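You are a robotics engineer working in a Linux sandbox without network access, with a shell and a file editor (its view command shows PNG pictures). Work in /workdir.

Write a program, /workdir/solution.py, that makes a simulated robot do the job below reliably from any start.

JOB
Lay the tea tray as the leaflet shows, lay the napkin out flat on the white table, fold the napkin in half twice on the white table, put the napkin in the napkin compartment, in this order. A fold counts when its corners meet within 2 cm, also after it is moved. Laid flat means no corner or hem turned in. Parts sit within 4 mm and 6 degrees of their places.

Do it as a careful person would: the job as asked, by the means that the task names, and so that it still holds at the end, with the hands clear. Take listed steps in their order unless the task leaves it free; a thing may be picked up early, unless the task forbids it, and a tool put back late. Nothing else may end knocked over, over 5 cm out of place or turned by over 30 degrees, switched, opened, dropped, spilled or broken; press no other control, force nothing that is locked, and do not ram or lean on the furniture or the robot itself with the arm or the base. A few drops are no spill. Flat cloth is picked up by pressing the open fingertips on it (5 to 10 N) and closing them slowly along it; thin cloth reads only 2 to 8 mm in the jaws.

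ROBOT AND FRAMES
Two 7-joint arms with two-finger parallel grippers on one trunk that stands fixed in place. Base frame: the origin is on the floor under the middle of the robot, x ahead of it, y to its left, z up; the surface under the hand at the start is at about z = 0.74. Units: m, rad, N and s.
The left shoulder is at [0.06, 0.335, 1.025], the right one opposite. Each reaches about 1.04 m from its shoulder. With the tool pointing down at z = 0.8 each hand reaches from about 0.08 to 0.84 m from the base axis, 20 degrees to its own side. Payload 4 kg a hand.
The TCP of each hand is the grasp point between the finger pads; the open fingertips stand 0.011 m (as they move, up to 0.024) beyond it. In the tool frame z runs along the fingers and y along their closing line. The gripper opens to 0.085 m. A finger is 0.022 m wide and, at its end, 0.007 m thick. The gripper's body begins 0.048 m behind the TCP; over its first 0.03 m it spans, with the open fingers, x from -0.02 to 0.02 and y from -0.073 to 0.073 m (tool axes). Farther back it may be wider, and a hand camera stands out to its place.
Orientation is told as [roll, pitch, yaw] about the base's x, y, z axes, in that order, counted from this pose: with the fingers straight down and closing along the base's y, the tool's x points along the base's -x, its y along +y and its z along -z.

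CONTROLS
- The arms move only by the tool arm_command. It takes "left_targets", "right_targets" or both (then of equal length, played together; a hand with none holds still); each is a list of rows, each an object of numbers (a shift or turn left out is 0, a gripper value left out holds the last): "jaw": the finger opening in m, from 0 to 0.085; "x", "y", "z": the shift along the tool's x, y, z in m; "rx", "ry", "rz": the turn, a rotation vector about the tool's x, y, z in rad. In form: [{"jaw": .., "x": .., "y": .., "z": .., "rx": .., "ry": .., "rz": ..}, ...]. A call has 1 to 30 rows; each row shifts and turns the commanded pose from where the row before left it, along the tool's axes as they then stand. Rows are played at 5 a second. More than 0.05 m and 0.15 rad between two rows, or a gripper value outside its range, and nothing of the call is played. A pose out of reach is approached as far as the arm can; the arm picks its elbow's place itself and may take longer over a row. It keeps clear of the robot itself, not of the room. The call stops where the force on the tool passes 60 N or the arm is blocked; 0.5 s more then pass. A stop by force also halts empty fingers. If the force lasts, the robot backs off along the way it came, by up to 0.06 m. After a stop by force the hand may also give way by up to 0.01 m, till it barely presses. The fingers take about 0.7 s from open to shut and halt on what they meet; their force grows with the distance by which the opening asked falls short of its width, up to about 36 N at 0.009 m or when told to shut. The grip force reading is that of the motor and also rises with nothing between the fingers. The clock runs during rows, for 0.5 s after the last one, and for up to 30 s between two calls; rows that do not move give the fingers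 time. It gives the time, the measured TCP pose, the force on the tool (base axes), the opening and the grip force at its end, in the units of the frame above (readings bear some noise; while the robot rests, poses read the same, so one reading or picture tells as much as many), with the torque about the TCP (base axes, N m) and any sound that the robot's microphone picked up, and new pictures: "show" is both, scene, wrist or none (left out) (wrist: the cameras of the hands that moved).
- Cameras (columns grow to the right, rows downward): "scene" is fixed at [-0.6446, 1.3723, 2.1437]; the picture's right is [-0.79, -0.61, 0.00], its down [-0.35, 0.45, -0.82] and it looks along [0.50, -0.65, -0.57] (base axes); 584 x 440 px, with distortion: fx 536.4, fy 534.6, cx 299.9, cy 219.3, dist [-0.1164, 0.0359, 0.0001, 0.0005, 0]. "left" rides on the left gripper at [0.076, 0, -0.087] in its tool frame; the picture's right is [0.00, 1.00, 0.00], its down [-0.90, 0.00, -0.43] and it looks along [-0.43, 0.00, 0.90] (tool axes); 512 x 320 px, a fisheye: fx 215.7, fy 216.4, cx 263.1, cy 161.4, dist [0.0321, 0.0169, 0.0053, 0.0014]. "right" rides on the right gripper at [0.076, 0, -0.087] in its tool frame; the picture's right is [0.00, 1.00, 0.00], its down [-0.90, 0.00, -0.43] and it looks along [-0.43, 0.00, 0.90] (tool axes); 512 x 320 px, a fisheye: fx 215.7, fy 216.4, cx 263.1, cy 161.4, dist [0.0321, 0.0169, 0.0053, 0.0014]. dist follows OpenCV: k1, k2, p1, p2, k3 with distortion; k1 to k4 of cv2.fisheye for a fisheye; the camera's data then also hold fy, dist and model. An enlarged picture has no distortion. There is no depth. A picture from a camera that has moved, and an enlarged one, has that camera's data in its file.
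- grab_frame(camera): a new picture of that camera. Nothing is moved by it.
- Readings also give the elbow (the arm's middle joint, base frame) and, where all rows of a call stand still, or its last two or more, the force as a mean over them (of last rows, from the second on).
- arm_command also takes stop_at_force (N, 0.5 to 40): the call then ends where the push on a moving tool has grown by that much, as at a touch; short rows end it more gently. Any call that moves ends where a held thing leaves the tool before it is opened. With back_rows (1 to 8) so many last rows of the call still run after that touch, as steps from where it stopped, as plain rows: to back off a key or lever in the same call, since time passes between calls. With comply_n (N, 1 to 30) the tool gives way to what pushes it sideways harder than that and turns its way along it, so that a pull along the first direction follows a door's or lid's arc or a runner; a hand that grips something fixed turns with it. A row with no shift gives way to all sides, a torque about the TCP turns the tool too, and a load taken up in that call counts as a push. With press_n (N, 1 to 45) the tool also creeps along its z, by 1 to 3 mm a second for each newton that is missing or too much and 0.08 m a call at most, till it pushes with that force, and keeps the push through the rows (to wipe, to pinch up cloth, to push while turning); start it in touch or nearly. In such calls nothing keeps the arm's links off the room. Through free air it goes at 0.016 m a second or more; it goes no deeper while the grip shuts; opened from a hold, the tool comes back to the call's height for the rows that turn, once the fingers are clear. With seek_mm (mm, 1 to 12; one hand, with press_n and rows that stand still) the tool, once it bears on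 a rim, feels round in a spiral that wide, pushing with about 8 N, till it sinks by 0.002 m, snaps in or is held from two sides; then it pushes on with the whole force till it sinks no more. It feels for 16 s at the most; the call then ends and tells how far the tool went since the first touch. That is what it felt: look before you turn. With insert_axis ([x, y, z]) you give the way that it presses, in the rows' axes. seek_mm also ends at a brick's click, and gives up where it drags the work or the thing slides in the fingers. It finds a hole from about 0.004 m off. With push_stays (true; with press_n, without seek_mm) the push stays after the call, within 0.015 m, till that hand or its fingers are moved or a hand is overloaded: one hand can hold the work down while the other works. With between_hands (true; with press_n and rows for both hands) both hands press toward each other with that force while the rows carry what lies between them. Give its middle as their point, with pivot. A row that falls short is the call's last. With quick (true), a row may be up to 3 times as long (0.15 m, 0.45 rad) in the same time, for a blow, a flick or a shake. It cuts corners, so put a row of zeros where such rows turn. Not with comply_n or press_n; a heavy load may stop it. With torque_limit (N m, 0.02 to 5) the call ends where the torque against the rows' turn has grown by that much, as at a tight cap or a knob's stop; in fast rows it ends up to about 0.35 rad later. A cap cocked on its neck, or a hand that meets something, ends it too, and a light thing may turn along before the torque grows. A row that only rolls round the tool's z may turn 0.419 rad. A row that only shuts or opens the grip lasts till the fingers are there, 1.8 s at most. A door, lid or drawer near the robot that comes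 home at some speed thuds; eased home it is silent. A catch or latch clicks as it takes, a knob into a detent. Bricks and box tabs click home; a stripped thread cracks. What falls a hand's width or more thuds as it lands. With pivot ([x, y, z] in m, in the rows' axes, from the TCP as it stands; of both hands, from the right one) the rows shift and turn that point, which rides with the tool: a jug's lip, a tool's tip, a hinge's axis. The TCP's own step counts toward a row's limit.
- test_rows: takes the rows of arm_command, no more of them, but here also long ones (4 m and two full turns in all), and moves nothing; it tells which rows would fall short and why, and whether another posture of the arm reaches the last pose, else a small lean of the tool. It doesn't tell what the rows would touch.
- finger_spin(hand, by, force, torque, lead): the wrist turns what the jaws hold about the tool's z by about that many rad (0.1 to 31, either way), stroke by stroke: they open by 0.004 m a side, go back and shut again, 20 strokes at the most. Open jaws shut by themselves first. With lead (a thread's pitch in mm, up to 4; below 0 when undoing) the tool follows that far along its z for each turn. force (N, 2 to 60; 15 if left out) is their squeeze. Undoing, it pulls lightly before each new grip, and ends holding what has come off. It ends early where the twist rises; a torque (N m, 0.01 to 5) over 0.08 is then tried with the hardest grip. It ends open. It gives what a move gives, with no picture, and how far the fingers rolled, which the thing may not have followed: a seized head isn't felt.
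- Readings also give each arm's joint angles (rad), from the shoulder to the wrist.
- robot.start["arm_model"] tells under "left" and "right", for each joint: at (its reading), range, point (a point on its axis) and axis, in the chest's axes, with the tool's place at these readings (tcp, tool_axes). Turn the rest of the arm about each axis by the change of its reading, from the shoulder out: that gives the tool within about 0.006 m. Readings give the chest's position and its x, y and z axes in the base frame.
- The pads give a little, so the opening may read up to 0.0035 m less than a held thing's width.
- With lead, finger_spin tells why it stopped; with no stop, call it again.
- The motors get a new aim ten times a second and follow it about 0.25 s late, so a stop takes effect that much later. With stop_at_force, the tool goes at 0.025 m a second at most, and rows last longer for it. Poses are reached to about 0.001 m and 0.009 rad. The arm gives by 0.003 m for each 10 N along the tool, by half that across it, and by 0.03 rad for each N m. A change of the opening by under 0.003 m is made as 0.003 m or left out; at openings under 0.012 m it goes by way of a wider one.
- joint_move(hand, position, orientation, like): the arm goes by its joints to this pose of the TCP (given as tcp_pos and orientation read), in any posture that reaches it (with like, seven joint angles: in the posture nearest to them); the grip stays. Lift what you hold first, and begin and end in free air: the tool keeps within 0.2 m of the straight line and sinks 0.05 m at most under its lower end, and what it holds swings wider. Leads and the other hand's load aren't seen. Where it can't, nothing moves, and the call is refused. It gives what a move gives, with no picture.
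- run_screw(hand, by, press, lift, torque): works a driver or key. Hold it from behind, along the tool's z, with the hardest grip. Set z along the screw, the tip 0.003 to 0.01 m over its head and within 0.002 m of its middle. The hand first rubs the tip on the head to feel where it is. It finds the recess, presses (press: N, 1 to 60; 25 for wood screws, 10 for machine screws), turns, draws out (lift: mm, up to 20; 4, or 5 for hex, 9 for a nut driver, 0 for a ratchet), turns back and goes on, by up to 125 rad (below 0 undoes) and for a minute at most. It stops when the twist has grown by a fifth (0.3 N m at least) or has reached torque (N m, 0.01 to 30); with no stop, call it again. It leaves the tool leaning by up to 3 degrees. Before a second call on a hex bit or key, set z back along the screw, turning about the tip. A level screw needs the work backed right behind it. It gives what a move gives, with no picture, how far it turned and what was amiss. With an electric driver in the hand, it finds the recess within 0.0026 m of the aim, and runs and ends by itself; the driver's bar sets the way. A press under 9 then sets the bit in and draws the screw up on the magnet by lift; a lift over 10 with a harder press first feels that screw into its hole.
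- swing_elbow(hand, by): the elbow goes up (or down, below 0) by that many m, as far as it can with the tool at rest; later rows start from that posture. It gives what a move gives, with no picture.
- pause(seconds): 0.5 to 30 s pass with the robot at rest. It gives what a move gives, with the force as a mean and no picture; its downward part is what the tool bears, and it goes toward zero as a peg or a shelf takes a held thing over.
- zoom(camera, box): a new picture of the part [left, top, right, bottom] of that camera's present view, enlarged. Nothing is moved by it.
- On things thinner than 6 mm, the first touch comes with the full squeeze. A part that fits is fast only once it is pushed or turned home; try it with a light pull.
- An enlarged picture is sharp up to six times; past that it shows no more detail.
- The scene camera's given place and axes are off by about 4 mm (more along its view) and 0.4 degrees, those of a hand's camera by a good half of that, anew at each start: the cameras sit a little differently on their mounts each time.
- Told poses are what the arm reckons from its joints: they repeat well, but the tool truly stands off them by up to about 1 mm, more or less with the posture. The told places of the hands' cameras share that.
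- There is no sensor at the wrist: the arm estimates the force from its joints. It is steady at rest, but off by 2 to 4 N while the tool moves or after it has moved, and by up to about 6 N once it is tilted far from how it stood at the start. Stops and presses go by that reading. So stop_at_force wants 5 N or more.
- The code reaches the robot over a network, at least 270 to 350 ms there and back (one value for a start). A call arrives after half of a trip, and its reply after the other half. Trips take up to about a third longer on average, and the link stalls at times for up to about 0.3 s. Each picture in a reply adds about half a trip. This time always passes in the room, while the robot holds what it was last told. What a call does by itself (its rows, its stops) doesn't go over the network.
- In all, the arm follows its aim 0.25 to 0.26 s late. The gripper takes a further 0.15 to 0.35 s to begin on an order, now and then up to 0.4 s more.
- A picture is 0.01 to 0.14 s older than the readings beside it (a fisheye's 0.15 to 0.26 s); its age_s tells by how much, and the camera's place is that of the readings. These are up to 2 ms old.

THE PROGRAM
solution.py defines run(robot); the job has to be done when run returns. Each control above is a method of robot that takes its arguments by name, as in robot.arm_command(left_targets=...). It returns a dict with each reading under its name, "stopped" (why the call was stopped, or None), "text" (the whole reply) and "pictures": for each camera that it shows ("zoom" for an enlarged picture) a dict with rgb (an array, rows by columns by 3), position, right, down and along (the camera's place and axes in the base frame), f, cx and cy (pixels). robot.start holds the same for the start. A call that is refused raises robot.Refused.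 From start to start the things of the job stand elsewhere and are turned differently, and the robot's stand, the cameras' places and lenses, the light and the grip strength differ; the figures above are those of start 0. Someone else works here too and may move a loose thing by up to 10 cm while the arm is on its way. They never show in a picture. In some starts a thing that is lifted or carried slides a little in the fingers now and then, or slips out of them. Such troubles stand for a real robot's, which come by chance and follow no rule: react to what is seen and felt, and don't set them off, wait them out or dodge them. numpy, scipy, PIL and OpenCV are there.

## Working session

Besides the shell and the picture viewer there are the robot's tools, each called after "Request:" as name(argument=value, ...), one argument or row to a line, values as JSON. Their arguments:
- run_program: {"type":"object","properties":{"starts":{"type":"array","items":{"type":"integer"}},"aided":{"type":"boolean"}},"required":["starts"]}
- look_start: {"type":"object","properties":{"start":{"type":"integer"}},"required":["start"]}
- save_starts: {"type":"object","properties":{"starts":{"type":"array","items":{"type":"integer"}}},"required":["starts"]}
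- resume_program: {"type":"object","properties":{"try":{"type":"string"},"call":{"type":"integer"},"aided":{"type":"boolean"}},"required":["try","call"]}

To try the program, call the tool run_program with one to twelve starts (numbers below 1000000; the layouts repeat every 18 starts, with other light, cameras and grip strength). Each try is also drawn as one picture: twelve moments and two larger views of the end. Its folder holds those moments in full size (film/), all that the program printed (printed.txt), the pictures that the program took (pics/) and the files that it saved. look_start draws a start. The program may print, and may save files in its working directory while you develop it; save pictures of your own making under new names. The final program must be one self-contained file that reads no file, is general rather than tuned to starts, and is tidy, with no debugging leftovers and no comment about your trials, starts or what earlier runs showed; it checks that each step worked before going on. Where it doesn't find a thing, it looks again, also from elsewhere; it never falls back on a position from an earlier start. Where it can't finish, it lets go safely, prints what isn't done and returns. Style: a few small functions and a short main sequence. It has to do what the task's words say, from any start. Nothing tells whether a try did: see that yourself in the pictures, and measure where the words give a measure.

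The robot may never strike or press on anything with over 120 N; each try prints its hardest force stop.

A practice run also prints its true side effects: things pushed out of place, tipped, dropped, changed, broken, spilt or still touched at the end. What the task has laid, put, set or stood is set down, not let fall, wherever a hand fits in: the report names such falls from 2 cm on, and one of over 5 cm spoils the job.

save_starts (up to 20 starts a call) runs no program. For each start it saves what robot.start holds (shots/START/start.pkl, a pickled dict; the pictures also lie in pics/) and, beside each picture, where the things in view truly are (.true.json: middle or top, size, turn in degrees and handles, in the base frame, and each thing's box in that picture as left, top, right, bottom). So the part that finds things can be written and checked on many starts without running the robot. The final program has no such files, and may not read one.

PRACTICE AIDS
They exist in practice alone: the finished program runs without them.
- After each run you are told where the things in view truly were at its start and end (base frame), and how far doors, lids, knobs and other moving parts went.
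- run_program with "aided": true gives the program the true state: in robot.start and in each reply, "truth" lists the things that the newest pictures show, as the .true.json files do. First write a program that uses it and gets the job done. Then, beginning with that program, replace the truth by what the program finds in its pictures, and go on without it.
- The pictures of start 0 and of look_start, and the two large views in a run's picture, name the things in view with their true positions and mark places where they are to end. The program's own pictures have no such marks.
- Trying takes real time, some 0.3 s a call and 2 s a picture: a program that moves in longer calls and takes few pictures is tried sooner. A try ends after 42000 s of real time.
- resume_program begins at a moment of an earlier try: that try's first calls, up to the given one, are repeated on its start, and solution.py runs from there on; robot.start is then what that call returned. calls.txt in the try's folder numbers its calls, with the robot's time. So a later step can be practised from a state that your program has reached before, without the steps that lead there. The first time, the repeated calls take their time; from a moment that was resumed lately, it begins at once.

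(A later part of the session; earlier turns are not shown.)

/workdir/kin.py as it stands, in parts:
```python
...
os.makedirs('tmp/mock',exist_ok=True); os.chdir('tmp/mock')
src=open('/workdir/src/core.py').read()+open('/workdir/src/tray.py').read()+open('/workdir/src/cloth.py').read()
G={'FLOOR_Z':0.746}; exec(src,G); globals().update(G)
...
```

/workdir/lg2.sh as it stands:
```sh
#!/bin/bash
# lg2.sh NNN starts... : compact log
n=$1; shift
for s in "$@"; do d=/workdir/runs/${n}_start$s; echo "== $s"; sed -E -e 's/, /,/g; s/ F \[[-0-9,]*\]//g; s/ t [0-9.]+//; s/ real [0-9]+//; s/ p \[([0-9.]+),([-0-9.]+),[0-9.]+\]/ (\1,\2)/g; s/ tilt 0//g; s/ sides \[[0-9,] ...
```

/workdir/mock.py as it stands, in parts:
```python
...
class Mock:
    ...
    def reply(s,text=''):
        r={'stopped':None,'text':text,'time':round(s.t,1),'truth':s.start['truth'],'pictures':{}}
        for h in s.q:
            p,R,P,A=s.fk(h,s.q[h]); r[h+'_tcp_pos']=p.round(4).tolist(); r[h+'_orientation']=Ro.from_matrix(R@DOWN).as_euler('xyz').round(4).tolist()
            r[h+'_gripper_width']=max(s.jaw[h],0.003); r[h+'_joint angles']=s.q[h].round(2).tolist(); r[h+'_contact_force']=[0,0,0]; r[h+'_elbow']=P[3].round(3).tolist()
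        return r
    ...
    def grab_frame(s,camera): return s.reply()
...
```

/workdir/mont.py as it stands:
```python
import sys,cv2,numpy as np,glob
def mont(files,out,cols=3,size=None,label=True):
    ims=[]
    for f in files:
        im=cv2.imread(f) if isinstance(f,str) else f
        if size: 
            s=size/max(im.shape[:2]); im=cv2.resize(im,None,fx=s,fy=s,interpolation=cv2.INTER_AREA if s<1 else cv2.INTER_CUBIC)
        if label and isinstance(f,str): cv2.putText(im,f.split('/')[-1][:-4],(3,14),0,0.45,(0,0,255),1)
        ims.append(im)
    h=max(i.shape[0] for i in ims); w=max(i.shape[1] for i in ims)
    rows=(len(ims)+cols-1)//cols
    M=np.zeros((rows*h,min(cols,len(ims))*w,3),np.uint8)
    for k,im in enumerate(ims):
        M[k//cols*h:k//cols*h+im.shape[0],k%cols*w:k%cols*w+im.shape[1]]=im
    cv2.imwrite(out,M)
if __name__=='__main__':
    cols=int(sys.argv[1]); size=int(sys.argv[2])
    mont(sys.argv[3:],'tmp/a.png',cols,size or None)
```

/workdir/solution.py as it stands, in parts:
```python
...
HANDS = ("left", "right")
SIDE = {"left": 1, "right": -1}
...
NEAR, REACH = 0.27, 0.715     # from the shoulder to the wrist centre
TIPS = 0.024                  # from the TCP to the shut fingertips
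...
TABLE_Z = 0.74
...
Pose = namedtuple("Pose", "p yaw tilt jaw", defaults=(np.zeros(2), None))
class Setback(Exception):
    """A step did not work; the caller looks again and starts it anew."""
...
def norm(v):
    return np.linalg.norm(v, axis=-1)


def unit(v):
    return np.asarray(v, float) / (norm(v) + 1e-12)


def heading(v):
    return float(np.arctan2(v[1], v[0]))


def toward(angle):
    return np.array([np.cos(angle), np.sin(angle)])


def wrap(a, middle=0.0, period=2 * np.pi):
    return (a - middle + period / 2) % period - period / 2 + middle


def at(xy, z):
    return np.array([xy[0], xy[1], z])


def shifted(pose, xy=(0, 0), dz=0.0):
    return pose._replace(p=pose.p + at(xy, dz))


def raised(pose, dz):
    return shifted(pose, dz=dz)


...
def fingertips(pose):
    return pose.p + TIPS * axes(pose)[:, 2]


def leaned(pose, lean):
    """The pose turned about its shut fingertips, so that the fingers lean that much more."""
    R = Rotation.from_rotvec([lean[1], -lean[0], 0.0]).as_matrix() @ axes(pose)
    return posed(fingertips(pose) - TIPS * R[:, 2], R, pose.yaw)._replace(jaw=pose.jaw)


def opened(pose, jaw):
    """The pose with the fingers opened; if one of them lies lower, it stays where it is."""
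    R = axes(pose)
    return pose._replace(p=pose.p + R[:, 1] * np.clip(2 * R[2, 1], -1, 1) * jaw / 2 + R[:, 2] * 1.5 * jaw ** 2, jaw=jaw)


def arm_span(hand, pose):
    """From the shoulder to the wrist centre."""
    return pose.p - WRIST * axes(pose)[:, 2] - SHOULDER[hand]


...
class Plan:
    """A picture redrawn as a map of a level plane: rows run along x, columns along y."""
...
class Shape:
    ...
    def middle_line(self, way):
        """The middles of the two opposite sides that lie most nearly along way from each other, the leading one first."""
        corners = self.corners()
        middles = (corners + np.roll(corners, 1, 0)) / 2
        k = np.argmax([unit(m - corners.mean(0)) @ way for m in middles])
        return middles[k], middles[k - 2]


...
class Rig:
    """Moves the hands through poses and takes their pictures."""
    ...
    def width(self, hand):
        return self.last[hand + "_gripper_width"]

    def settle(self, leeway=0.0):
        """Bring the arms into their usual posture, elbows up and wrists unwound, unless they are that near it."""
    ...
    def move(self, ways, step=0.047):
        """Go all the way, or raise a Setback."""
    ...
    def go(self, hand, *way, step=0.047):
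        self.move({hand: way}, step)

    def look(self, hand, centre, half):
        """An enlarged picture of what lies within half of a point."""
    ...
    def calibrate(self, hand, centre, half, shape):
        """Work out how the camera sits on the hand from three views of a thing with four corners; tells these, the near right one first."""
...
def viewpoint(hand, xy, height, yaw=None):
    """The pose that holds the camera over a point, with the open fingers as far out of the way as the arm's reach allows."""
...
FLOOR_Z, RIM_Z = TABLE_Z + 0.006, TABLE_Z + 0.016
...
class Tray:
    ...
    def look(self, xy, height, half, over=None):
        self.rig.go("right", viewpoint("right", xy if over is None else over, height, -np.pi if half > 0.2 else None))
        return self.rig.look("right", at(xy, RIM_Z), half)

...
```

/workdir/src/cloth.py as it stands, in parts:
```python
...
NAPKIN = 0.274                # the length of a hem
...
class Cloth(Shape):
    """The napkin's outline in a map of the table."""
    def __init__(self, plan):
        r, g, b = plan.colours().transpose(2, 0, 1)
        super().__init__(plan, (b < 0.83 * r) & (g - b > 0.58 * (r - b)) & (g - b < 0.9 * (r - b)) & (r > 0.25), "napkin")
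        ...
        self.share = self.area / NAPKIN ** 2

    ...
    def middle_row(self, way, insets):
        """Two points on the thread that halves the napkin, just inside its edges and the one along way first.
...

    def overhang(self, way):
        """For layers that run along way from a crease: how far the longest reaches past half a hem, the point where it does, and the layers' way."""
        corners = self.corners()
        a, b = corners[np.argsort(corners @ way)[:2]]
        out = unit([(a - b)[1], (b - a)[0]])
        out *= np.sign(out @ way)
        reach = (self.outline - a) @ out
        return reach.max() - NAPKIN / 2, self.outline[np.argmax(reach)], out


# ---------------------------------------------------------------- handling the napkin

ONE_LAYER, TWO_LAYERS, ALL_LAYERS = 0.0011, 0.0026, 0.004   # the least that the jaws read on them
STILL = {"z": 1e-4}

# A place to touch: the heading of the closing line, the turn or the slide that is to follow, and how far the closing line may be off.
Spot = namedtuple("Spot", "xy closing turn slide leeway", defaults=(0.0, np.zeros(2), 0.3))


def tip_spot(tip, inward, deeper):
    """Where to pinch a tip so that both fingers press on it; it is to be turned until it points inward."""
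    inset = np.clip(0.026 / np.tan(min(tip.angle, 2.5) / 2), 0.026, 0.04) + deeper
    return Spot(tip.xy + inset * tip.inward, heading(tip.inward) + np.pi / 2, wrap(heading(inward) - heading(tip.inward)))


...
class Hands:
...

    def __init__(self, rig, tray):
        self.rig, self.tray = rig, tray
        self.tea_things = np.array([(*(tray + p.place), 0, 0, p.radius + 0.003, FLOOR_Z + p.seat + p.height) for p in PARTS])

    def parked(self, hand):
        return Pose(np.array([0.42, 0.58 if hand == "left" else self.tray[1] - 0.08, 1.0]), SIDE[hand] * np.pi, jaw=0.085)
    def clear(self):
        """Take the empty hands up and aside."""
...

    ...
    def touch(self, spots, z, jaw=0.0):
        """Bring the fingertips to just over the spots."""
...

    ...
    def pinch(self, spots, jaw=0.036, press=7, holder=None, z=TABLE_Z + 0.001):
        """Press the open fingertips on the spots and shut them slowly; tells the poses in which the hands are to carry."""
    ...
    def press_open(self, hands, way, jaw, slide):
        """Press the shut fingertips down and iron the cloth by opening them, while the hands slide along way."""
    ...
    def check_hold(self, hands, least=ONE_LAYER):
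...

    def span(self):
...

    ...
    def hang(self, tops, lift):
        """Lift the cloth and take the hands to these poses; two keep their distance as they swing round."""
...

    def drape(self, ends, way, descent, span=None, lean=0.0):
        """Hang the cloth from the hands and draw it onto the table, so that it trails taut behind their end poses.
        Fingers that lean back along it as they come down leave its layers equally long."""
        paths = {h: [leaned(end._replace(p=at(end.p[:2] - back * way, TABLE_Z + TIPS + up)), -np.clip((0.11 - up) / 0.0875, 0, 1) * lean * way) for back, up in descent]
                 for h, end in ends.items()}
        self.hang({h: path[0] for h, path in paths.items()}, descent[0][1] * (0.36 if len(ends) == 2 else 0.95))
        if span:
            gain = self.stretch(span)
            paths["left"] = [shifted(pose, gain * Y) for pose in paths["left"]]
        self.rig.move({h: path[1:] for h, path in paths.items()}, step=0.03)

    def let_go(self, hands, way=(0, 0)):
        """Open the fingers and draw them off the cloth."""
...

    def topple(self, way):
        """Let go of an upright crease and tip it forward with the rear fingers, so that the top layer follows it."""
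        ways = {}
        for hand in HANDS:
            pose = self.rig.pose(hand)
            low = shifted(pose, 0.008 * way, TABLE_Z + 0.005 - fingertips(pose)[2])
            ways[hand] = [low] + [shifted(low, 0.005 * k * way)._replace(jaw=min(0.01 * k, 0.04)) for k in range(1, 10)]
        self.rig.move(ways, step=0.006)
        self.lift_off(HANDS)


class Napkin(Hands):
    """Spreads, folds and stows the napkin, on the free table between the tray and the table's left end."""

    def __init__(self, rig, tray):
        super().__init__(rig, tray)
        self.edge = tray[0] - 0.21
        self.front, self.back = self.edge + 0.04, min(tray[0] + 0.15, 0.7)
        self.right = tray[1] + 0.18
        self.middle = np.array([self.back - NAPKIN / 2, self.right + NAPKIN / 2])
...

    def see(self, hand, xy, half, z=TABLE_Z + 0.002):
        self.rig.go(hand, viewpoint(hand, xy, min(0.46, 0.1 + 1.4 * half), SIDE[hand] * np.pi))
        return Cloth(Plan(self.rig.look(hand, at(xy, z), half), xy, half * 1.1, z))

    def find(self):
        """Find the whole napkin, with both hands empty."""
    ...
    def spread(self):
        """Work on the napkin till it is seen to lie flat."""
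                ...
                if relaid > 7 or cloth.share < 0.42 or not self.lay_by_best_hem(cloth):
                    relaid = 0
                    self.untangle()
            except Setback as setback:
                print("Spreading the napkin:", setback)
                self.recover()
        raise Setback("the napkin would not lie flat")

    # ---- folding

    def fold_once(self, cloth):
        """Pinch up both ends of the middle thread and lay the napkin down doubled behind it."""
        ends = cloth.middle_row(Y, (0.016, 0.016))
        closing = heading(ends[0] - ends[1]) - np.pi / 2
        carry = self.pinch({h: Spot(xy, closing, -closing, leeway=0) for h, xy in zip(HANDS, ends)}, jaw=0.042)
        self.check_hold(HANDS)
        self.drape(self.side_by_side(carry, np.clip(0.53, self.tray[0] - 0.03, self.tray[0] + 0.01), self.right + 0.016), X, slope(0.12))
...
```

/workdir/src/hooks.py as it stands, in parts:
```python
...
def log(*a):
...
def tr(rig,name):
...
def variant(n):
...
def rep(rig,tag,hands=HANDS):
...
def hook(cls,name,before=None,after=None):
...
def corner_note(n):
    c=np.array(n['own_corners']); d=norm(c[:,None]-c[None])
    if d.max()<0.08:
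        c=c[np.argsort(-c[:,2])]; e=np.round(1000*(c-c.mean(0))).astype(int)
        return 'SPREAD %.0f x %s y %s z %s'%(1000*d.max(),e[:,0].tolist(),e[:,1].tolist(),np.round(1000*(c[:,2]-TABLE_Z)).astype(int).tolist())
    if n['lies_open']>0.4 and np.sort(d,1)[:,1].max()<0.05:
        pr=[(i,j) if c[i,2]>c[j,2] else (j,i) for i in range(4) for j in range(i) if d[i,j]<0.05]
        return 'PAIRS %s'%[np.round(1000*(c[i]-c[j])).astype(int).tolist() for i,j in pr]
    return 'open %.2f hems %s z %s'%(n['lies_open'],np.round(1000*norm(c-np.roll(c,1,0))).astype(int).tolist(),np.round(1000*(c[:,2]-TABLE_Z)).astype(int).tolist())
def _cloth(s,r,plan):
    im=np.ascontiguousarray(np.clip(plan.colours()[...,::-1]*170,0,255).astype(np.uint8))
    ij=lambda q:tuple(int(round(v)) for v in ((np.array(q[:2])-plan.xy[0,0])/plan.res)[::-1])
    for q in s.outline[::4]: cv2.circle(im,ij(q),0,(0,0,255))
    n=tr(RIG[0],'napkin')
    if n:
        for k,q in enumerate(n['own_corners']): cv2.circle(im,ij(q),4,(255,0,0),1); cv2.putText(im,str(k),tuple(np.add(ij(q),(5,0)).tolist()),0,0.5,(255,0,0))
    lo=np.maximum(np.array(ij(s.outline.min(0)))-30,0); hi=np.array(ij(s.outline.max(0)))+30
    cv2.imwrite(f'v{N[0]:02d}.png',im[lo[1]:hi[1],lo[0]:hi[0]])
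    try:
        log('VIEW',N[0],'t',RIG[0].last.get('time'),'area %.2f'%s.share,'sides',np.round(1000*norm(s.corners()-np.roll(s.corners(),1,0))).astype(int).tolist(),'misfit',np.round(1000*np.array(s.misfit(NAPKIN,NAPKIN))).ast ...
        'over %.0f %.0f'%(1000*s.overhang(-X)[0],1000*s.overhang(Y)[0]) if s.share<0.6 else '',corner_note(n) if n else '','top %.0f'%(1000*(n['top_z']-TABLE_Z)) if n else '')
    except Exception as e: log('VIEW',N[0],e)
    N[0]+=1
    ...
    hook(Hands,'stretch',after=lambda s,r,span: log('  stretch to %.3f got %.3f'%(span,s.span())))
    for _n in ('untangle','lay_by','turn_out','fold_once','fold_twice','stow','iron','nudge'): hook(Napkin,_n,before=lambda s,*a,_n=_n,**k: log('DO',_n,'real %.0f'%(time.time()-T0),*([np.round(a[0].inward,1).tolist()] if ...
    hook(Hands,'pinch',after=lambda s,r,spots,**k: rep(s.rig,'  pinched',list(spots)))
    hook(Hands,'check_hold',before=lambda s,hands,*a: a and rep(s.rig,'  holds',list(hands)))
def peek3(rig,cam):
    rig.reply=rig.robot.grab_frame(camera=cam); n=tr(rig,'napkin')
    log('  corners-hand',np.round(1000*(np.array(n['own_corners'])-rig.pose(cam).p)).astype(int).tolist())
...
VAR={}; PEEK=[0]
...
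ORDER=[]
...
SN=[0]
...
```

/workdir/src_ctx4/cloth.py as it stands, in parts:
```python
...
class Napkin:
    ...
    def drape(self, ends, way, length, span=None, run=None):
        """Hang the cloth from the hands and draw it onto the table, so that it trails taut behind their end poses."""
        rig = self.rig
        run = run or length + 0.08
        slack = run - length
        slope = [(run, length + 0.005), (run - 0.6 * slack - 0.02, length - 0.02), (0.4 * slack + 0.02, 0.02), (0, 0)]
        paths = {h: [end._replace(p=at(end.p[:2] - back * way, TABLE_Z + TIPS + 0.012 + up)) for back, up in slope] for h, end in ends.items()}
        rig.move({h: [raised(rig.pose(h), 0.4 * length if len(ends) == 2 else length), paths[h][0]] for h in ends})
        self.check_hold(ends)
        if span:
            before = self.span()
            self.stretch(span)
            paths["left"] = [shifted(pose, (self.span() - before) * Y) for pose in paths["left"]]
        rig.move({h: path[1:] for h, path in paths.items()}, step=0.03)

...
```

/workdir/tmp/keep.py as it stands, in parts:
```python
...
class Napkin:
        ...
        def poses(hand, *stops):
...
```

View /workdir/tmp/a.png

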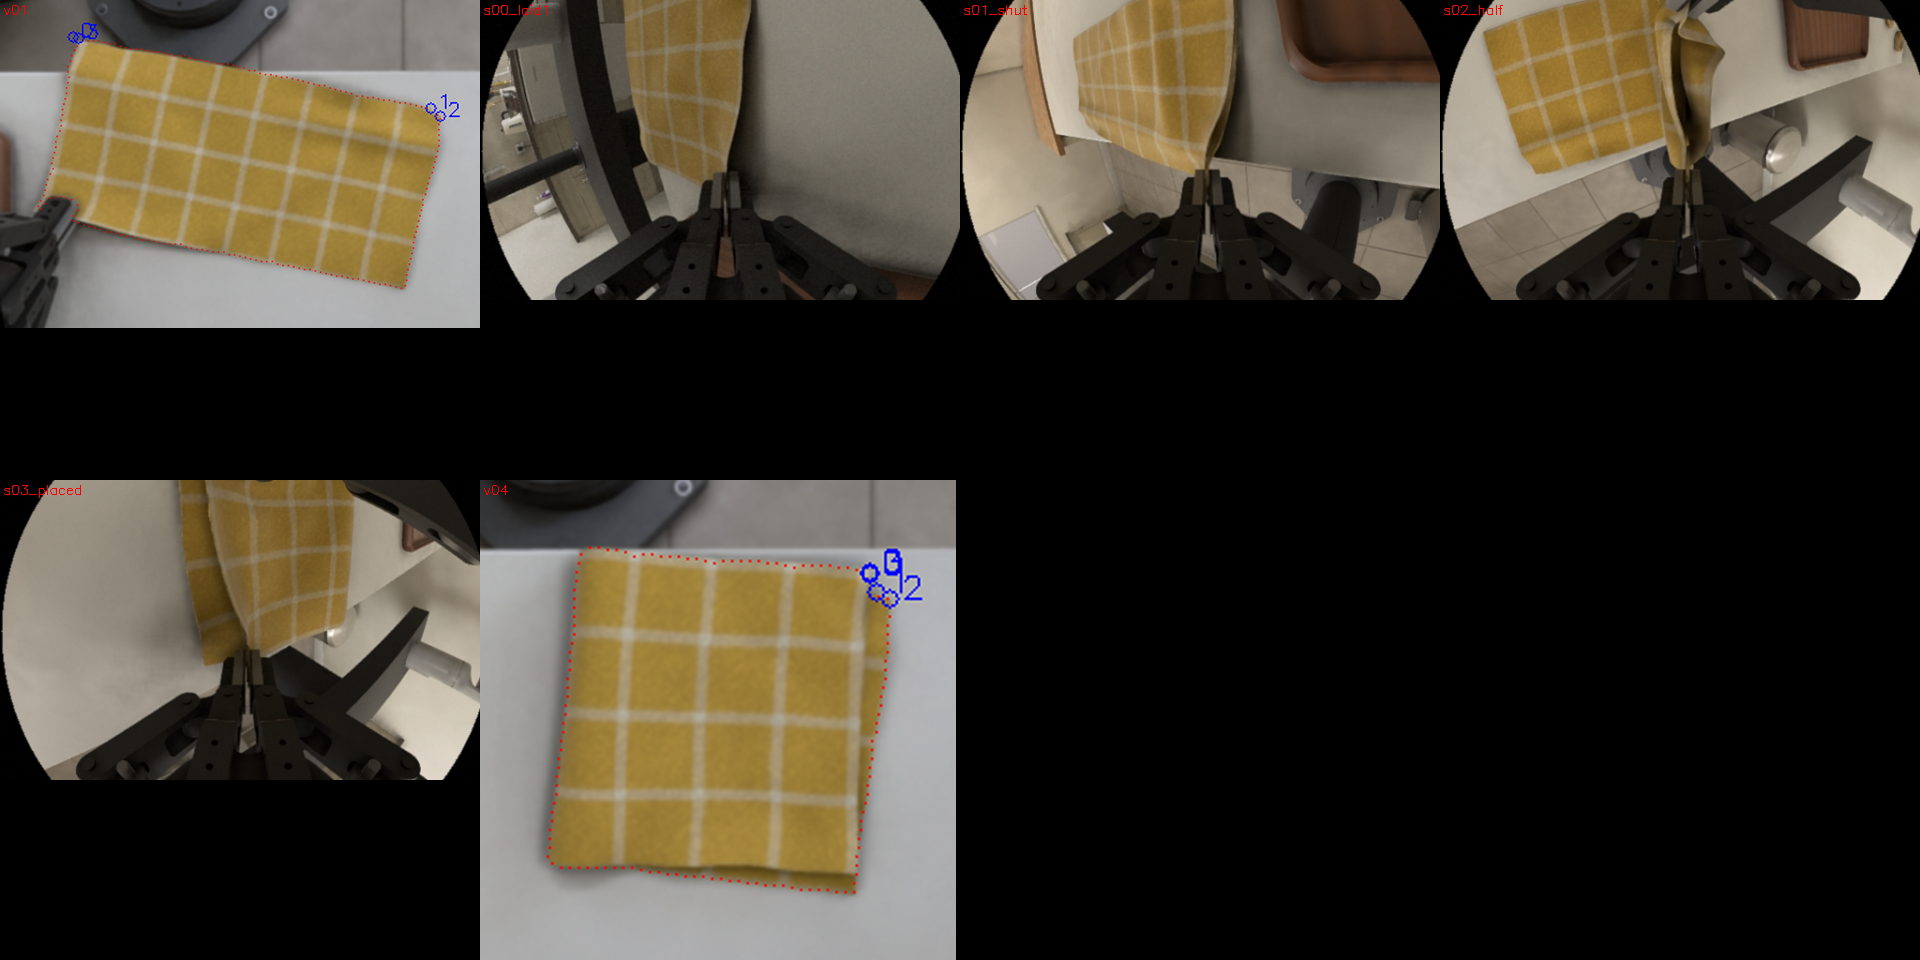

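```bash
cd /workdir; cp -r src src_ctx8; cat runs/048_start3/log.txt | cut -c1-200 | tail -14; for d in runs/052_start*; do grep -A9 "DO stow" $d/log.txt | grep -v settle | cut -c1-170 | head -8; done; tail -4 runs/059_start3/calls.txt | cut -c1-150
```

```text
0.8 0 0.012
VIEW 0 area 0.27 sides [146, 139, 138, 139] misfit [6, 3] (('open 0.26 SPREAD 14', [[3, 8], [1, -3], [-2, -1], [-3, -5]], [0.459, 0.246, 0.746]), 0.76)
start t 343.7 real 56 | r jaw 29.6 p [0.521, 0.088, 0.773] yaw -181 tilt 46 F [-1, -5, -2]
[0.213, 1.0, -0.302, 1.663, -1.241, 0.518, 0.75]
   under ABCD y [4, 2, 13, 0] x [1, 4, 6, 0] z [10, 8, 1, 2] D [0.456, 0.242] spread 14 tip 16 jaw 29.6 top 0.760
   gripped ABCD y [-2, 2, 14, 0] x [3, 4, 6, 0] z [8, 8, 1, 2] D [0.456, 0.242] spread 18 tip 8 jaw 9.7 top 0.763
   slid ABCD y [-4, 0, 14, 0] x [2, 3, 5, 0] z [6, 6, 1, 2] D [0.474, 0.136] spread 19 tip 28 jaw 10.1 top 0.774
   slid ABCD y [-13, -1, 12, 0] x [-4, 4, 4, 0] z [28, 24, 16, 20] D [0.477, 0.007] spread 29 tip 27 jaw 10.1 top 0.780
   slid ABCD y [-14, -2, 12, 0] x [-3, 4, 4, 0] z [11, 14, 9, 8] D [0.478, -0.035] spread 27 tip 14 jaw 9.7 top 0.768
down t 359.0 real 169 | r jaw 9.7 p [0.545, -0.182, 0.771] yaw -180 tilt 46 F [-2, 2, 4]
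   released ABCD y [-13, -2, 12, 0] x [-3, 4, 4, 0] z [11, 14, 9, 8] D [0.478, -0.035] spread 26 tip 93 jaw 29.6 top 0.768
VIEW 1 area 0.27 sides [154, 138, 140, 141] misfit [10, 8] (('open 0.27 SPREAD 26', [[3, 13], [3, -1], [-4, -12], [-1, 1]], [0.479, -0.036, 0.75]), 0.768)
DO stow real 2386
  REACH t 500.6 left  row 9 (row 9: the arm would meet the other arm; short by 0.006 m and 0.017 rad) [0.649, 0.41, 0.637, 2.042, -0.332, 0.794, -1.082]
SETBACK the left hand did not get to its place
end t 500.6 real 2391 | l jaw 29.5 p [0.419, 0.269, 0.878] yaw 253 tilt 0 F [2, 0, 2] | r jaw 85.1 p [0.35, 0.193, 0.924] yaw -180 tilt 10 F [-1, 1, 1]
DO stow real 2160
  REACH t 405.6 left  row 10 (row 10: the arm would meet the other arm; short by 0.039 m and 0.14 rad) [0.34, 0.564, 0.22, 1.684, -0.152, 0.911, -1.347]
SETBACK the left hand did not get to its place
end t 405.6 real 2166 | l jaw 30.4 p [0.521, 0.237, 0.876] yaw 254 tilt 0 F [0, 2, 0] | r jaw 85.3 p [0.457, 0.16, 0.924] yaw -180 tilt 9 F [3, 0, 0]
DO stow real 1711
   held ABCD [0, 3, 2, 1] x [-66, -62, -46, -48] y [128, 131, 135, 126] z [0, -3, -6, -6] spread 22
  holds t 364.1 real 1734 | r jaw 2.9 p [0.463, 0.072, 0.764] yaw -184 tilt 46 F [1, 1, 5]
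   held ABCD [0, 3, 2, 1] x [-74, -71, -57, -60] y [122, 126, 133, 131] z [1, -2, -5, -6] spread 21
  holds t 370.9 real 1792 | r jaw 3.3 p [0.444, -0.299, 0.771] yaw -180 tilt 40 F [2, 3, 5]
   laid ABCD [0, 3, 2, 1] x [-74, -71, -57, -60] y [122, 126, 133, 131] z [1, -2, -5, -6] spread 21
   free ABCD [0, 3, 2, 1] x [-73, -70, -56, -59] y [141, 145, 152, 150] z [-82, -86, -89, -90] spread 21
VIEW 19 t 377.9 area 0.27 sides [150, 141, 135, 143] misfit [10, 6] over 12 8 SPREAD 21 x [-8, -5, 9, 6] y [-6, -2, 5, 3] z [15, 11, 8, 7] top 22
DO stow real 2889
  REACH t 558.3 left  row 10 (row 10: the arm would meet the other arm; short by 0.033 m and 0.122 rad) [0.586, 0.412, 0.538, 2.023, -0.295, 0.785, -1.176]
SETBACK the left hand did not get to its place
end t 558.3 real 2894 | l jaw 29.5 p [0.425, 0.262, 0.875] yaw 255 tilt 0 F [1, 2, 2] | r jaw 84.8 p [0.349, 0.193, 0.924] yaw -180 tilt 10 F [3, 1, 0]
DO stow real 3584
   held ABCD [3, 2, 1, 0] x [-30, -5, -22, -44] y [130, 152, 129, 117] z [-5, -5, -3, -2] spread 52
  holds t 692.2 real 3614 | r jaw 0.0 p [0.462, 0.123, 0.762] yaw -194 tilt 46 F [0, -1, 1]
SETBACK the right hand has no proper hold of the napkin
end t 692.2 real 3614 | l jaw 84.8 p [0.421, 0.579, 1.0] yaw 180 tilt 0 F [0, 0, 0] | r jaw 0.0 p [0.462, 0.123, 0.762] yaw -194 tilt 46 F [0, -1, 1]
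DO stow real 2261
   held ABCD [3, 0, 1, 2] x [-77, -71, -58, -68] y [108, 130, 122, 119] z [11, -3, -7, -6] spread 30
  holds t 483.9 real 2287 | r jaw 2.8 p [0.482, 0.078, 0.764] yaw -179 tilt 46 F [-4, 2, 1]
   held ABCD [3, 0, 1, 2] x [-80, -73, -60, -70] y [106, 129, 125, 124] z [8, -5, -8, -7] spread 32
  holds t 491.5 real 2353 | r jaw 2.8 p [0.496, -0.299, 0.773] yaw -180 tilt 40 F [-3, 4, 2]
   laid ABCD [3, 0, 1, 2] x [-80, -73, -60, -70] y [106, 129, 125, 124] z [8, -5, -8, -7] spread 32
   free ABCD [3, 0, 1, 2] x [-80, -73, -60, -70] y [126, 148, 144, 143] z [-75, -89, -91, -90] spread 31
VIEW 23 t 498.5 area 0.28 sides [152, 147, 138, 144] misfit [12, 10] over 14 10 SPREAD 31 x [-9, -2, 1, 11] y [-14, 8, 3, 4] z [23, 9, 8, 7] top 28
DO stow real 1764
  REACH t 369.6 left  row 9 (row 9: the arm would meet the other arm; short by 0.018 m and 0.07 rad) [0.393, 0.548, 0.449, 1.731, -0.291, 0.93, -1.044]
SETBACK the left hand did not get to its place
end t 369.6 real 1770 | l jaw 30.3 p [0.514, 0.286, 0.883] yaw 250 tilt 0 F [2, 0, 2] | r jaw 85.3 p [0.462, 0.193, 0.923] yaw -180 tilt 10 F [0, 3, -1]
97 263.8 s arm_command
98 267.9 s arm_command
99 271.3 s arm_command
100 271.7 s zoom
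```

```bash
cd /workdir && python3 - <<'EOF'
s=open('src/cloth.py').read()
# ---- seeing
a=s.index("    def overhang(self, way):")
b=s.index("# ---------------------------------------------------------------- handling the napkin")
s=s[:a]+'''    def overhang(self, way):
        """For layers that run along way from a crease: how far the longest reaches past half a hem."""
        corners = self.corners()
        a, b = corners[np.argsort(corners @ way)[:2]]
        out = unit([(a - b)[1], (b - a)[0]])
        return abs((self.outline - a) @ out).max() - NAPKIN / 2

    def corner_near(self, xy, out):
        """The corner that points along out: between the outline's tip and where the two hems would meet."""
        sides = np.array([toward(heading(out) + turn) for turn in (np.pi / 4, -np.pi / 4)])
        near = self.outline[norm(self.outline - xy) < 0.045]
        if not len(near):
            raise Setback("a corner of the napkin is not where it was")
        tip = near[np.argmax(near @ out)]
        return (tip + (near[norm(near - tip) < 0.025] @ sides.T).max(0) @ sides) / 2


def table_edge(plan):
    """The x at which the white table begins in a map."""
    rise = np.median(np.gradient(cv2.GaussianBlur(plan.rgb.min(2), (0, 0), 1.5), axis=0), axis=1)
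    return plan.xy[np.argmax(rise), 0, 0]


'''+s[b:]
s=s.replace("ONE_LAYER, TWO_LAYERS, ALL_LAYERS = 0.0011, 0.0026, 0.004   # the least that the jaws read on them","ONE_LAYER, TWO_LAYERS = 0.0011, 0.0026   # the least that the jaws read on them")
a=s.index("    def topple(self, way):"); b=s.index("class Napkin(Hands):")
s=s[:a].rstrip()+"\n\n\n"+s[b:]
a=s.index("    # ---- folding")
s=s[:a].rstrip()+"\n"
s=s.replace('''    def __init__(self, rig, tray):
        super().__init__(rig, tray)
        self.edge = tray[0] - 0.21
        self.front''','''    def __init__(self, rig, tray):
        super().__init__(rig, tray)
        self.clear()
        self.edge = self.find_edge(tray + [-0.2, 0.5], 0.13)
        self.front''')
s=s.replace('''    def see(self, hand, xy, half, z=TABLE_Z + 0.002):
        self.rig.go(hand, viewpoint(hand, xy, min(0.46, 0.1 + 1.4 * half), SIDE[hand] * np.pi))
        return Cloth(Plan(self.rig.look(hand, at(xy, z), half), xy, half * 1.1, z))
''','''    def find_edge(self, xy, half):
        self.rig.go("left", viewpoint("left", np.maximum(xy + 0.1 * X, [0.42, 0]), 0.4, np.pi))
        return table_edge(Plan(self.rig.look("left", at(xy, TABLE_Z), 1.45 * half), xy, half, TABLE_Z))

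    def glance(self, hand, xy, half, z=TABLE_Z + 0.002):
        return Cloth(Plan(self.rig.look(hand, at(xy, z), half), xy, half * 1.1, z))

    def see(self, hand, xy, half, z=TABLE_Z + 0.002):
        self.rig.go(hand, viewpoint(hand, xy, min(0.46, 0.1 + 1.4 * half), SIDE[hand] * np.pi))
        return self.glance(hand, xy, half, z)
''')
s=s.replace('''STILL = {"z": 1e-4}
''','''STILL = {"z": 1e-4}
SPREAD_TRIES = 22
''')
s=s.replace("def drape(self, ends, way, descent, span=None, lean=0.0):","def drape(self, ends, way, descent, span=None):")
s=s.replace('''        """Hang the cloth from the hands and draw it onto the table, so that it trails taut behind their end poses.
        Fingers that lean back along it as they come down leave its layers equally long."""
        paths = {h: [leaned(end._replace(p=at(end.p[:2] - back * way, TABLE_Z + TIPS + up)), -np.clip((0.11 - up) / 0.0875, 0, 1) * lean * way) for back, up in descent]
                 for h, end in ends.items()}
''','''        """Hang the cloth from the hands and draw it onto the table, so that it trails taut behind their end poses."""
        paths = {h: [end._replace(p=at(end.p[:2] - back * way, TABLE_Z + TIPS + up)) for back, up in descent] for h, end in ends.items()}
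''')
open('src/cloth.py','w').write(s)
EOF
cat > src/fold.py <<'EOF'


# ---------------------------------------------------------------- folding and stowing the napkin

# The doubled napkin lies a little askew, so that its near right corners hang over the table's edge and can be taken by their faces.
SKEW, OVERHANG = 0.2, 0.022
ALONG, ACROSS = toward(np.pi / 2 - SKEW), toward(-SKEW)

# The first fold's way down: how far before the end, how high, how far the fingers lean back.
DESCENT = ((0.175, 0.14, 0), (0.175, 0.075, 0.2), (0.1, 0.04, 0.45), (0.03, 0.02, 0.65), (0.012, 0.013, 0.65), (0, 0.008, 0.65))
# The second fold's way over: the part of the way, the height, the part of the right hand's half turn, the left hand's lean.
FLIP = ((0.03, 0.02, 0, 0.6), (0.12, 0.045, 0.1, 0.3), (0.32, 0.07, 0.35, -0.1), (0.52, 0.08, 0.6, -0.4),
        (0.77, 0.06, 0.85, -0.55), (0.93, 0.028, 1, -0.55), (1, 0.011, 1, -0.55))


def face_grip(hand, xy, up, way, lean):
    """The pose that has the shut fingertips over a point, closing along way and leaning that way."""
    return leaned(Pose(at(xy, TABLE_Z + up + TIPS), wrap(heading(way) + np.pi / 2, SIDE[hand] * np.pi)), lean * way)


def crease_grip(xy, up, turn, lean=0.65):
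    """The right hand's pose on the first crease, leaning outward as far as it reaches and, past that, along the crease."""
    for tilt in [-a * ACROSS for a in np.arange(lean, 0.25, -0.03)] + [-min(lean, 0.25) * ACROSS + b * ALONG for b in np.arange(0, 1, 0.03)]:
        pose = leaned(Pose(at(xy, TABLE_Z + up + TIPS), -SKEW - np.pi * (0.5 + turn)), tilt)
        if norm(arm_span("right", pose)) < REACH:
            break
    return pose


class Folder(Napkin):
    """Folds the flat napkin and puts it in its compartment."""

    def take_measure(self, cloth):
        """Find out how the left camera sits, and with it just where the table ends."""
        self.rig.calibrate("left", at(cloth.centre, TABLE_Z + 0.002), 0.2, Cloth)
        self.edge = self.find_edge(np.array([self.edge, self.right + 0.34]), 0.05)

    def fold_once(self, cloth, corner):
        """Pinch up both ends of the middle thread, comb the hanging halves over the table's edge and lay them down.
        The right hand keeps its hold."""
        rig = self.rig
        ends = cloth.middle_row(Y, (0.016, 0.016))
        closing = heading(ends[0] - ends[1]) - np.pi / 2
        carry = self.pinch({h: Spot(xy, closing, -closing - SKEW, leeway=0) for h, xy in zip(HANDS, ends)}, jaw=0.042)
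        self.check_hold(HANDS)
        right = corner + 0.122 * ACROSS + 0.016 * ALONG
        left = right + (self.span() - 0.002) * ALONG
        paths = {"left": [leaned(carry["left"]._replace(p=at(left - back * ACROSS, TABLE_Z + TIPS + up)), -lean * ACROSS) for back, up, lean in DESCENT],
                 "right": [crease_grip(right - back * ACROSS, up, 0, lean) for back, up, lean in DESCENT]}
        self.hang({h: path[0] for h, path in paths.items()}, 0.05)
        rig.move({h: path[1:] for h, path in paths.items()}, step=0.03)
        self.check_hold(HANDS)
        wide = opened(rig.pose("left"), 0.03)
        rig.go("left", wide, shifted(wide, 0.012 * ACROSS, 0.012), shifted(wide, 0.01 * ACROSS, 0.07))
        return self.see("left", corner + NAPKIN * (ALONG / 2 + ACROSS / 4), 0.18)

    def take_by_faces(self, corner, way, out, lean=0.7):
        """Bring a finger of the left hand up under a corner that hangs over the table's edge, and shut the other on it."""
        rig = self.rig

        def grip(depth):
            return face_grip("left", np.array([self.edge - 0.015, (corner + depth * way)[1]]), 0.002, way, lean)

        over = shifted(opened(grip(0.013), 0.06), -0.025 * X - 0.02 * way, 0.07)
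        rig.go("left", leaned(shifted(over, 0.08 * way, 0.1), -lean * way), over)
        corner = self.glance("left", corner, 0.06).corner_near(corner, out)
        under = raised(opened(grip(0.013), 0.06), -0.028)
        rig.go("left", shifted(under, -0.025 * X), step=0.03)
        rig.go("left", under, raised(under, 0.012), *[opened(grip(0.019), jaw) for jaw in (0.06, 0.048, 0.036, 0.024, 0.016, 0.008, 0, 0, 0)], step=0.012)
        self.check_hold(["left"])
        return corner

    def fold_twice(self, strip, corner):
        """Carry the right end of the doubled napkin over onto its left end."""
        rig = self.rig
        target = strip.outline[np.argmax(strip.outline @ (ALONG - ACROSS))]
        corner = self.take_by_faces(corner, ALONG, unit(-ALONG - ACROSS))
        starts = {h: fingertips(rig.pose(h))[:2] for h in HANDS}

        def carry(steps):
            ends = {h: target + ((starts[h] - corner) @ ACROSS + aside) * ACROSS - depth * ALONG
                    for h, aside, depth in (("left", 0.003, 0.019), ("right", 0.009, 0.012))}
            xy = {h: [starts[h] + s * (ends[h] - starts[h]) for s, *_ in steps] for h in HANDS}
            rig.move({"left": [face_grip("left", c, up, ALONG, lean) for c, (_, up, _, lean) in zip(xy["left"], steps)],
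                      "right": [crease_grip(c - 0.008 * np.sin(np.pi * s) * ACROSS, up + 0.004, turn) for c, (s, up, turn, _) in zip(xy["right"], steps)]}, step=0.018)
            self.check_hold(HANDS)

        carry(FLIP[:4])
        target = self.glance("left", target, 0.06).corner_near(target, unit(ALONG - ACROSS))
        carry(FLIP[4:])
        self.let_go(["right"])
        self.let_go(["left"])
        self.clear()
        return self.see("right", target + NAPKIN / 4 * (ACROSS - ALONG), 0.13, TABLE_Z + 0.005)

    def fold(self, cloth):
        corner = np.array([self.edge - OVERHANG, max(0.02, self.right - 0.01)])
        return self.fold_twice(self.fold_once(cloth, corner), corner)

    def iron(self, square, z):
        """Smooth the layers along the near edge, from the last crease toward the corners."""
        corners = square.corners()
        crease, free = corners[np.argmax(corners @ [-1, -1])], corners[np.argmax(corners @ [-1, 1])]
        way = unit(free - crease)
        self.touch({"right": Spot(crease + 0.04 * way + 0.015 * X, heading(way), slide=0.04 * way, leeway=0)}, z + 0.006)
        self.press_open(["right"], way, 0.08, 0.04)

    def scoop(self, square, lean=0.8):
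        """Slide a finger of the right hand under the last crease and shut the other on it."""
        crease, hem = square.middle_line(-Y)
        inward = unit(hem - crease)
        before, under = (face_grip("right", crease + depth * inward, 0.0055, inward, lean) for depth in (-0.015, VAR["deep"]))
        before = opened(before, 0.03)
        self.rig.go("right", raised(before, 0.08), raised(before, 0.01), before)
        self.rig.go("right", *[opened(under, jaw) for jaw in (0.03, 0.024, 0.018, 0.012, 0.006, 0, 0)], step=0.007)
        self.check_hold(["right"])
        return crease, inward

    def stow(self, square):
        rig = self.rig
        crease, inward = self.scoop(square)
        end = self.compartment - 0.068 * Y
        if VAR["hang"]:
            rig.go("right", *[face_grip("right", crease + on * inward, up, inward, lean) for on, up, lean in ((0.02, 0.04, 0.5), (0.06, 0.11, 0.15), (0.1, 0.17, 0))], step=0.025)
            rig.go("right", *[face_grip("right", end + back * Y, up, Y, lean) for back, up, lean in
                              ((0.15, 0.17, 0), (0.15, 0.135, 0), (0.11, 0.09, 0.25), (0.06, 0.045, 0.6), (0.025, 0.022, 0.8), (0, 0.0125, 0.8))], step=0.025)
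        else:
            rig.go("right", face_grip("right", crease - 0.01 * Y, 0.025, Y, 0.8), *[face_grip("right", end + back * Y, up, Y, lean) for back, up, lean in
                   ((0.225, 0.029, 0.8), (0.065, 0.029, 0.8), (0.015, 0.015, 0.7), (0, 0.012, 0.7))], step=0.015)
        self.check_hold(["right"])
        self.let_go(["right"], -Y)
        square = self.see("right", self.compartment, 0.13, FLOOR_Z + 0.005)
        self.iron(square, FLOOR_Z)
        return self.see("right", self.compartment, 0.13, FLOOR_Z + 0.005)
EOF
python3 - <<'EOF'
s=open('/workdir/src/hooks.py').read()
a=s.index("def peek3(rig,cam):")
s=s[:a]
s=s.replace("'over %.0f %.0f'%(1000*s.overhang(-X)[0],1000*s.overhang(Y)[0]) if s.share<0.6","'over %.0f %.0f'%(1000*s.overhang(-X),1000*s.overhang(Y)) if s.share<0.6")
s=s.replace("""    for _n in ('untangle','lay_by','turn_out','fold_once','fold_twice','stow','iron','nudge'): hook(Napkin,""","""    for _n in ('untangle','lay_by','turn_out','fold_once','fold_twice','stow','iron'): hook(Folder,""")
s=s.replace("""    hook(Hands,'check_hold',before=lambda s,hands,*a: a and rep(s.rig,'  holds',list(hands)))\n""","")
s=s.replace("""        c=c[np.argsort(-c[:,2])]; e=""","""        c=c[ORDER or np.argsort(-c[:,2])]; e=""")
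s=s.replace("""        pr=[(i,j) if c[i,2]>c[j,2] else (j,i) for i in range(4) for j in range(i) if d[i,j]<0.05]
""","""        pr=[(ORDER[1],ORDER[0]),(ORDER[2],ORDER[3])] if ORDER else [(i,j) for i in range(4) for j in range(i) if d[i,j]<0.05]
""")
s=s.replace("""def _cloth(s,r,plan):
""","""def _cloth(s,r,plan):
    if plan.xy.shape[0]<150: return
""")
s+='''VAR={}; ORDER=[]; SN=[0]
def snap(rig,tag,cam='right'):
    rig.reply=rig.robot.grab_frame(camera=cam); n=tr(rig,'napkin')
    cv2.imwrite(f's{SN[0]:02d}_{tag}.png',rig.reply['pictures'][cam]['rgb'][...,::-1]); SN[0]+=1
    if n: log('   snap',tag,'jaw %.1f'%(1000*rig.width(cam)),corner_note(n))
def _order(s,*a):
    c=np.array(tr(s.rig,'napkin')['own_corners']); r=np.argsort(c[:,1]); R,L=sorted(r[:2],key=lambda i:c[i,0]),sorted(r[2:],key=lambda i:c[i,0])
    ORDER[:]=[int(i) for i in (R[1],R[0],L[0],L[1])]; log('ORDER ABCD',ORDER,'z',np.round(1000*(c[ORDER,2]-TABLE_Z)).astype(int).tolist())
if 'Folder' in globals():
    hook(Folder,'fold_once',before=_order)
    hook(Folder,'spread',before=lambda s: ORDER.clear())
    hook(Folder,'find_edge',after=lambda s,r,*a: log('edge err %.1f'%(1000*(r-tr(s.rig,'white table')['top'][0]+0.35))))
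    hook(Folder,'take_by_faces',after=lambda s,*a: snap(s.rig,'faces','left'))
    hook(Folder,'scoop',after=lambda s,*a: snap(s.rig,'scoop'))
'''
open('/workdir/src/hooks.py','w').write(s)
EOF
cat > src/m5.py <<'EOF'
def run(robot):
    rig = Rig(robot)
    tray=np.array(tr(rig,'white table')['top'][:2])-[0.14,0.2]
    v=variant(4); VAR.update(hang=v%2,deep=(0.012,0.02)[v//2]); log(VAR)
    rig.settle()
    nap=Folder(rig,tray)
    try:
        cloth=nap.spread()
        log('FLAT')
        nap.take_measure(cloth)
        nap.stow(nap.fold(nap.find()))
        log('DONE')
    except Setback as e:
        log('SETBACK',e)
    rep(rig,'end')
EOF
cat > src/g5.py <<'EOF'
def run(robot):
    rig=Rig(robot); rig.mount['left']=np.array([0.3,0.6,-1.9,-2.1,0.2,0])*1e-3
    nap=Folder(rig,np.array([0.605,-0.13]))
    VAR.update(hang=1,deep=0.016)
    try:
        nap.edge = nap.find_edge(np.array([nap.edge, nap.right + 0.34]), 0.05)
        nap.stow(nap.fold(nap.find()))
        log('DONE')
    except Setback as e:
        log('SETBACK',e)
EOF
./mk.sh tray cloth fold hooks g5; python3 -m pyflakes solution.py 2>/dev/null | head
```

```text
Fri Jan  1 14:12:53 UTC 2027
```

Request:
resume_program(
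  try="039_start3",
  call=74,
  aided=true,
)

```text
start 3: the program ran to its end; ended at 304 s after 34 calls; force stops 0; side effects: tt napkin is still touched; picture: runs/060_start3/film.png
truly, at the start (base frame, m): coaster middle [0.467, -0.528, 0.748], turned -74.0 degrees; teacup middle [0.689, -0.342, 0.773], turned -92.0 degrees; teacup cover middle [0.527, -0.423, 0.753], turned 123.0 degrees; sugar pot middle [0.817, -0.382, 0.761], turned -69.0 degrees; sugar pot lid middle [0.581, -0.314, 0.753], turned 122.0 degrees; creamer middle [0.686, -0.474, 0.766], turned -137.0 degrees; napkin middle [0.533, 0.193, 0.757], its own corners [[0.596, 0.203, 0.741], [0.561, 0.266, 0.755], [0.448, 0.284, 0.744], [0.58, 0.165, 0.741]], 22% lying open; white table top [0.745, 0.07, 0.74], turned 90.0 degrees; napkin compartment top [0.545, -0.13, 0.746], turned -90.0 degrees; tea tray middle [0.605, -0.13, 0.749], turned -90.0 degrees
truly, at the end (base frame, m): coaster middle [0.467, -0.528, 0.748], turned -74.0 degrees; teacup middle [0.689, -0.342, 0.773], turned -92.0 degrees; teacup cover middle [0.527, -0.423, 0.753], turned 123.0 degrees; sugar pot middle [0.817, -0.382, 0.761], turned -69.0 degrees; sugar pot lid middle [0.581, -0.314, 0.753], turned 122.0 degrees; creamer middle [0.686, -0.474, 0.766], turned -137.0 degrees; napkin middle [0.545, -0.117, 0.756], its own corners [[0.48, -0.059, 0.754], [0.513, -0.07, 0.746], [0.497, -0.061, 0.747], [0.484, -0.058, 0.75]], 23% lying open; white table top [0.745, 0.07, 0.74], turned 90.0 degrees; napkin compartment top [0.545, -0.13, 0.746], turned -90.0 degrees; tea tray middle [0.605, -0.13, 0.749], turned -90.0 degrees; leaflet middle [0.894, -0.096, 0.873], turned -88.0 degrees
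```

```bash
cd /workdir && d=runs/060_start3; W=200 ./lg2.sh 060 3; python3 mont.py 4 400 $d/s*.png $(ls $d/v*.png | tail -2)
```

```text
== 3
edge err 1.0
edge err -0.0
V0 area 0.98 misfit [4,5] hems [275,268,263,274] z [4,10,1,1] top 11
ORDER ABCD [0,3,2,1] z [4,1,1,10]
DO fold_once
  pinched | l jaw 2.0 (0.577,0.303) yaw 90 | r jaw 2.0 (0.578,0.062) yaw -90
V1 area 0.50 misfit [11,15] over 1 145 PAIRS [[1,5,3],[10,9,0]] top 19
DO fold_twice
   snap faces jaw 2.0 PAIRS [[0,3,-2],[3,5,0]]
V2 area 0.25 misfit [6,4] over 3 2 SPREAD 6 x [-1,-1,2,-1] y [0,0,3,-2] z [6,3,3,1] top 24
DO stow
   snap scoop jaw 2.7 SPREAD 15 x [-2,-2,3,1] y [-6,-5,8,2] z [6,4,2,1]
  STOPPED stopped in row 26 (right hand): the arm was blocked (upper arm on something outside)
SETBACK stopped in row 26 (right hand): the arm was blocked (upper arm on something outside)
```

View /workdir/tmp/a.png

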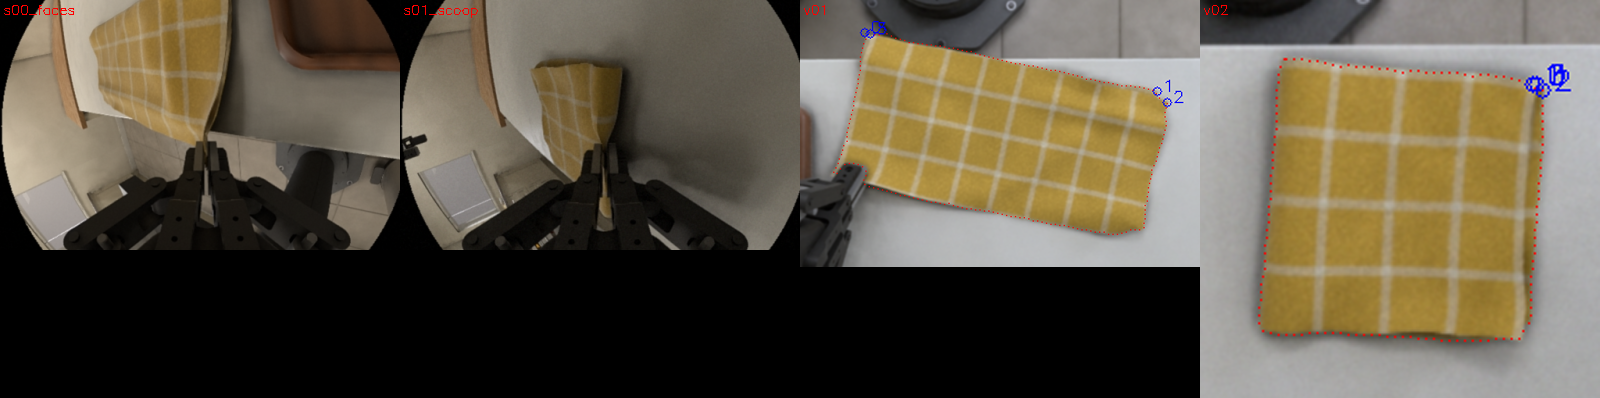

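```bash
cd /workdir && d=runs/060_start3; ls $d/film | tail -4; tail -6 $d/calls.txt; python3 mont.py 2 700 $(ls $d/film/*.png | tail -2)
```

```text
08_274s.png
09_289s.png
10_289s.png
11_304s.png
103 286.4 s zoom
104 289.4 s arm_command
105 293.3 s arm_command
106 293.8 s grab_frame
107 296.8 s arm_command
108 303.6 s arm_command
```

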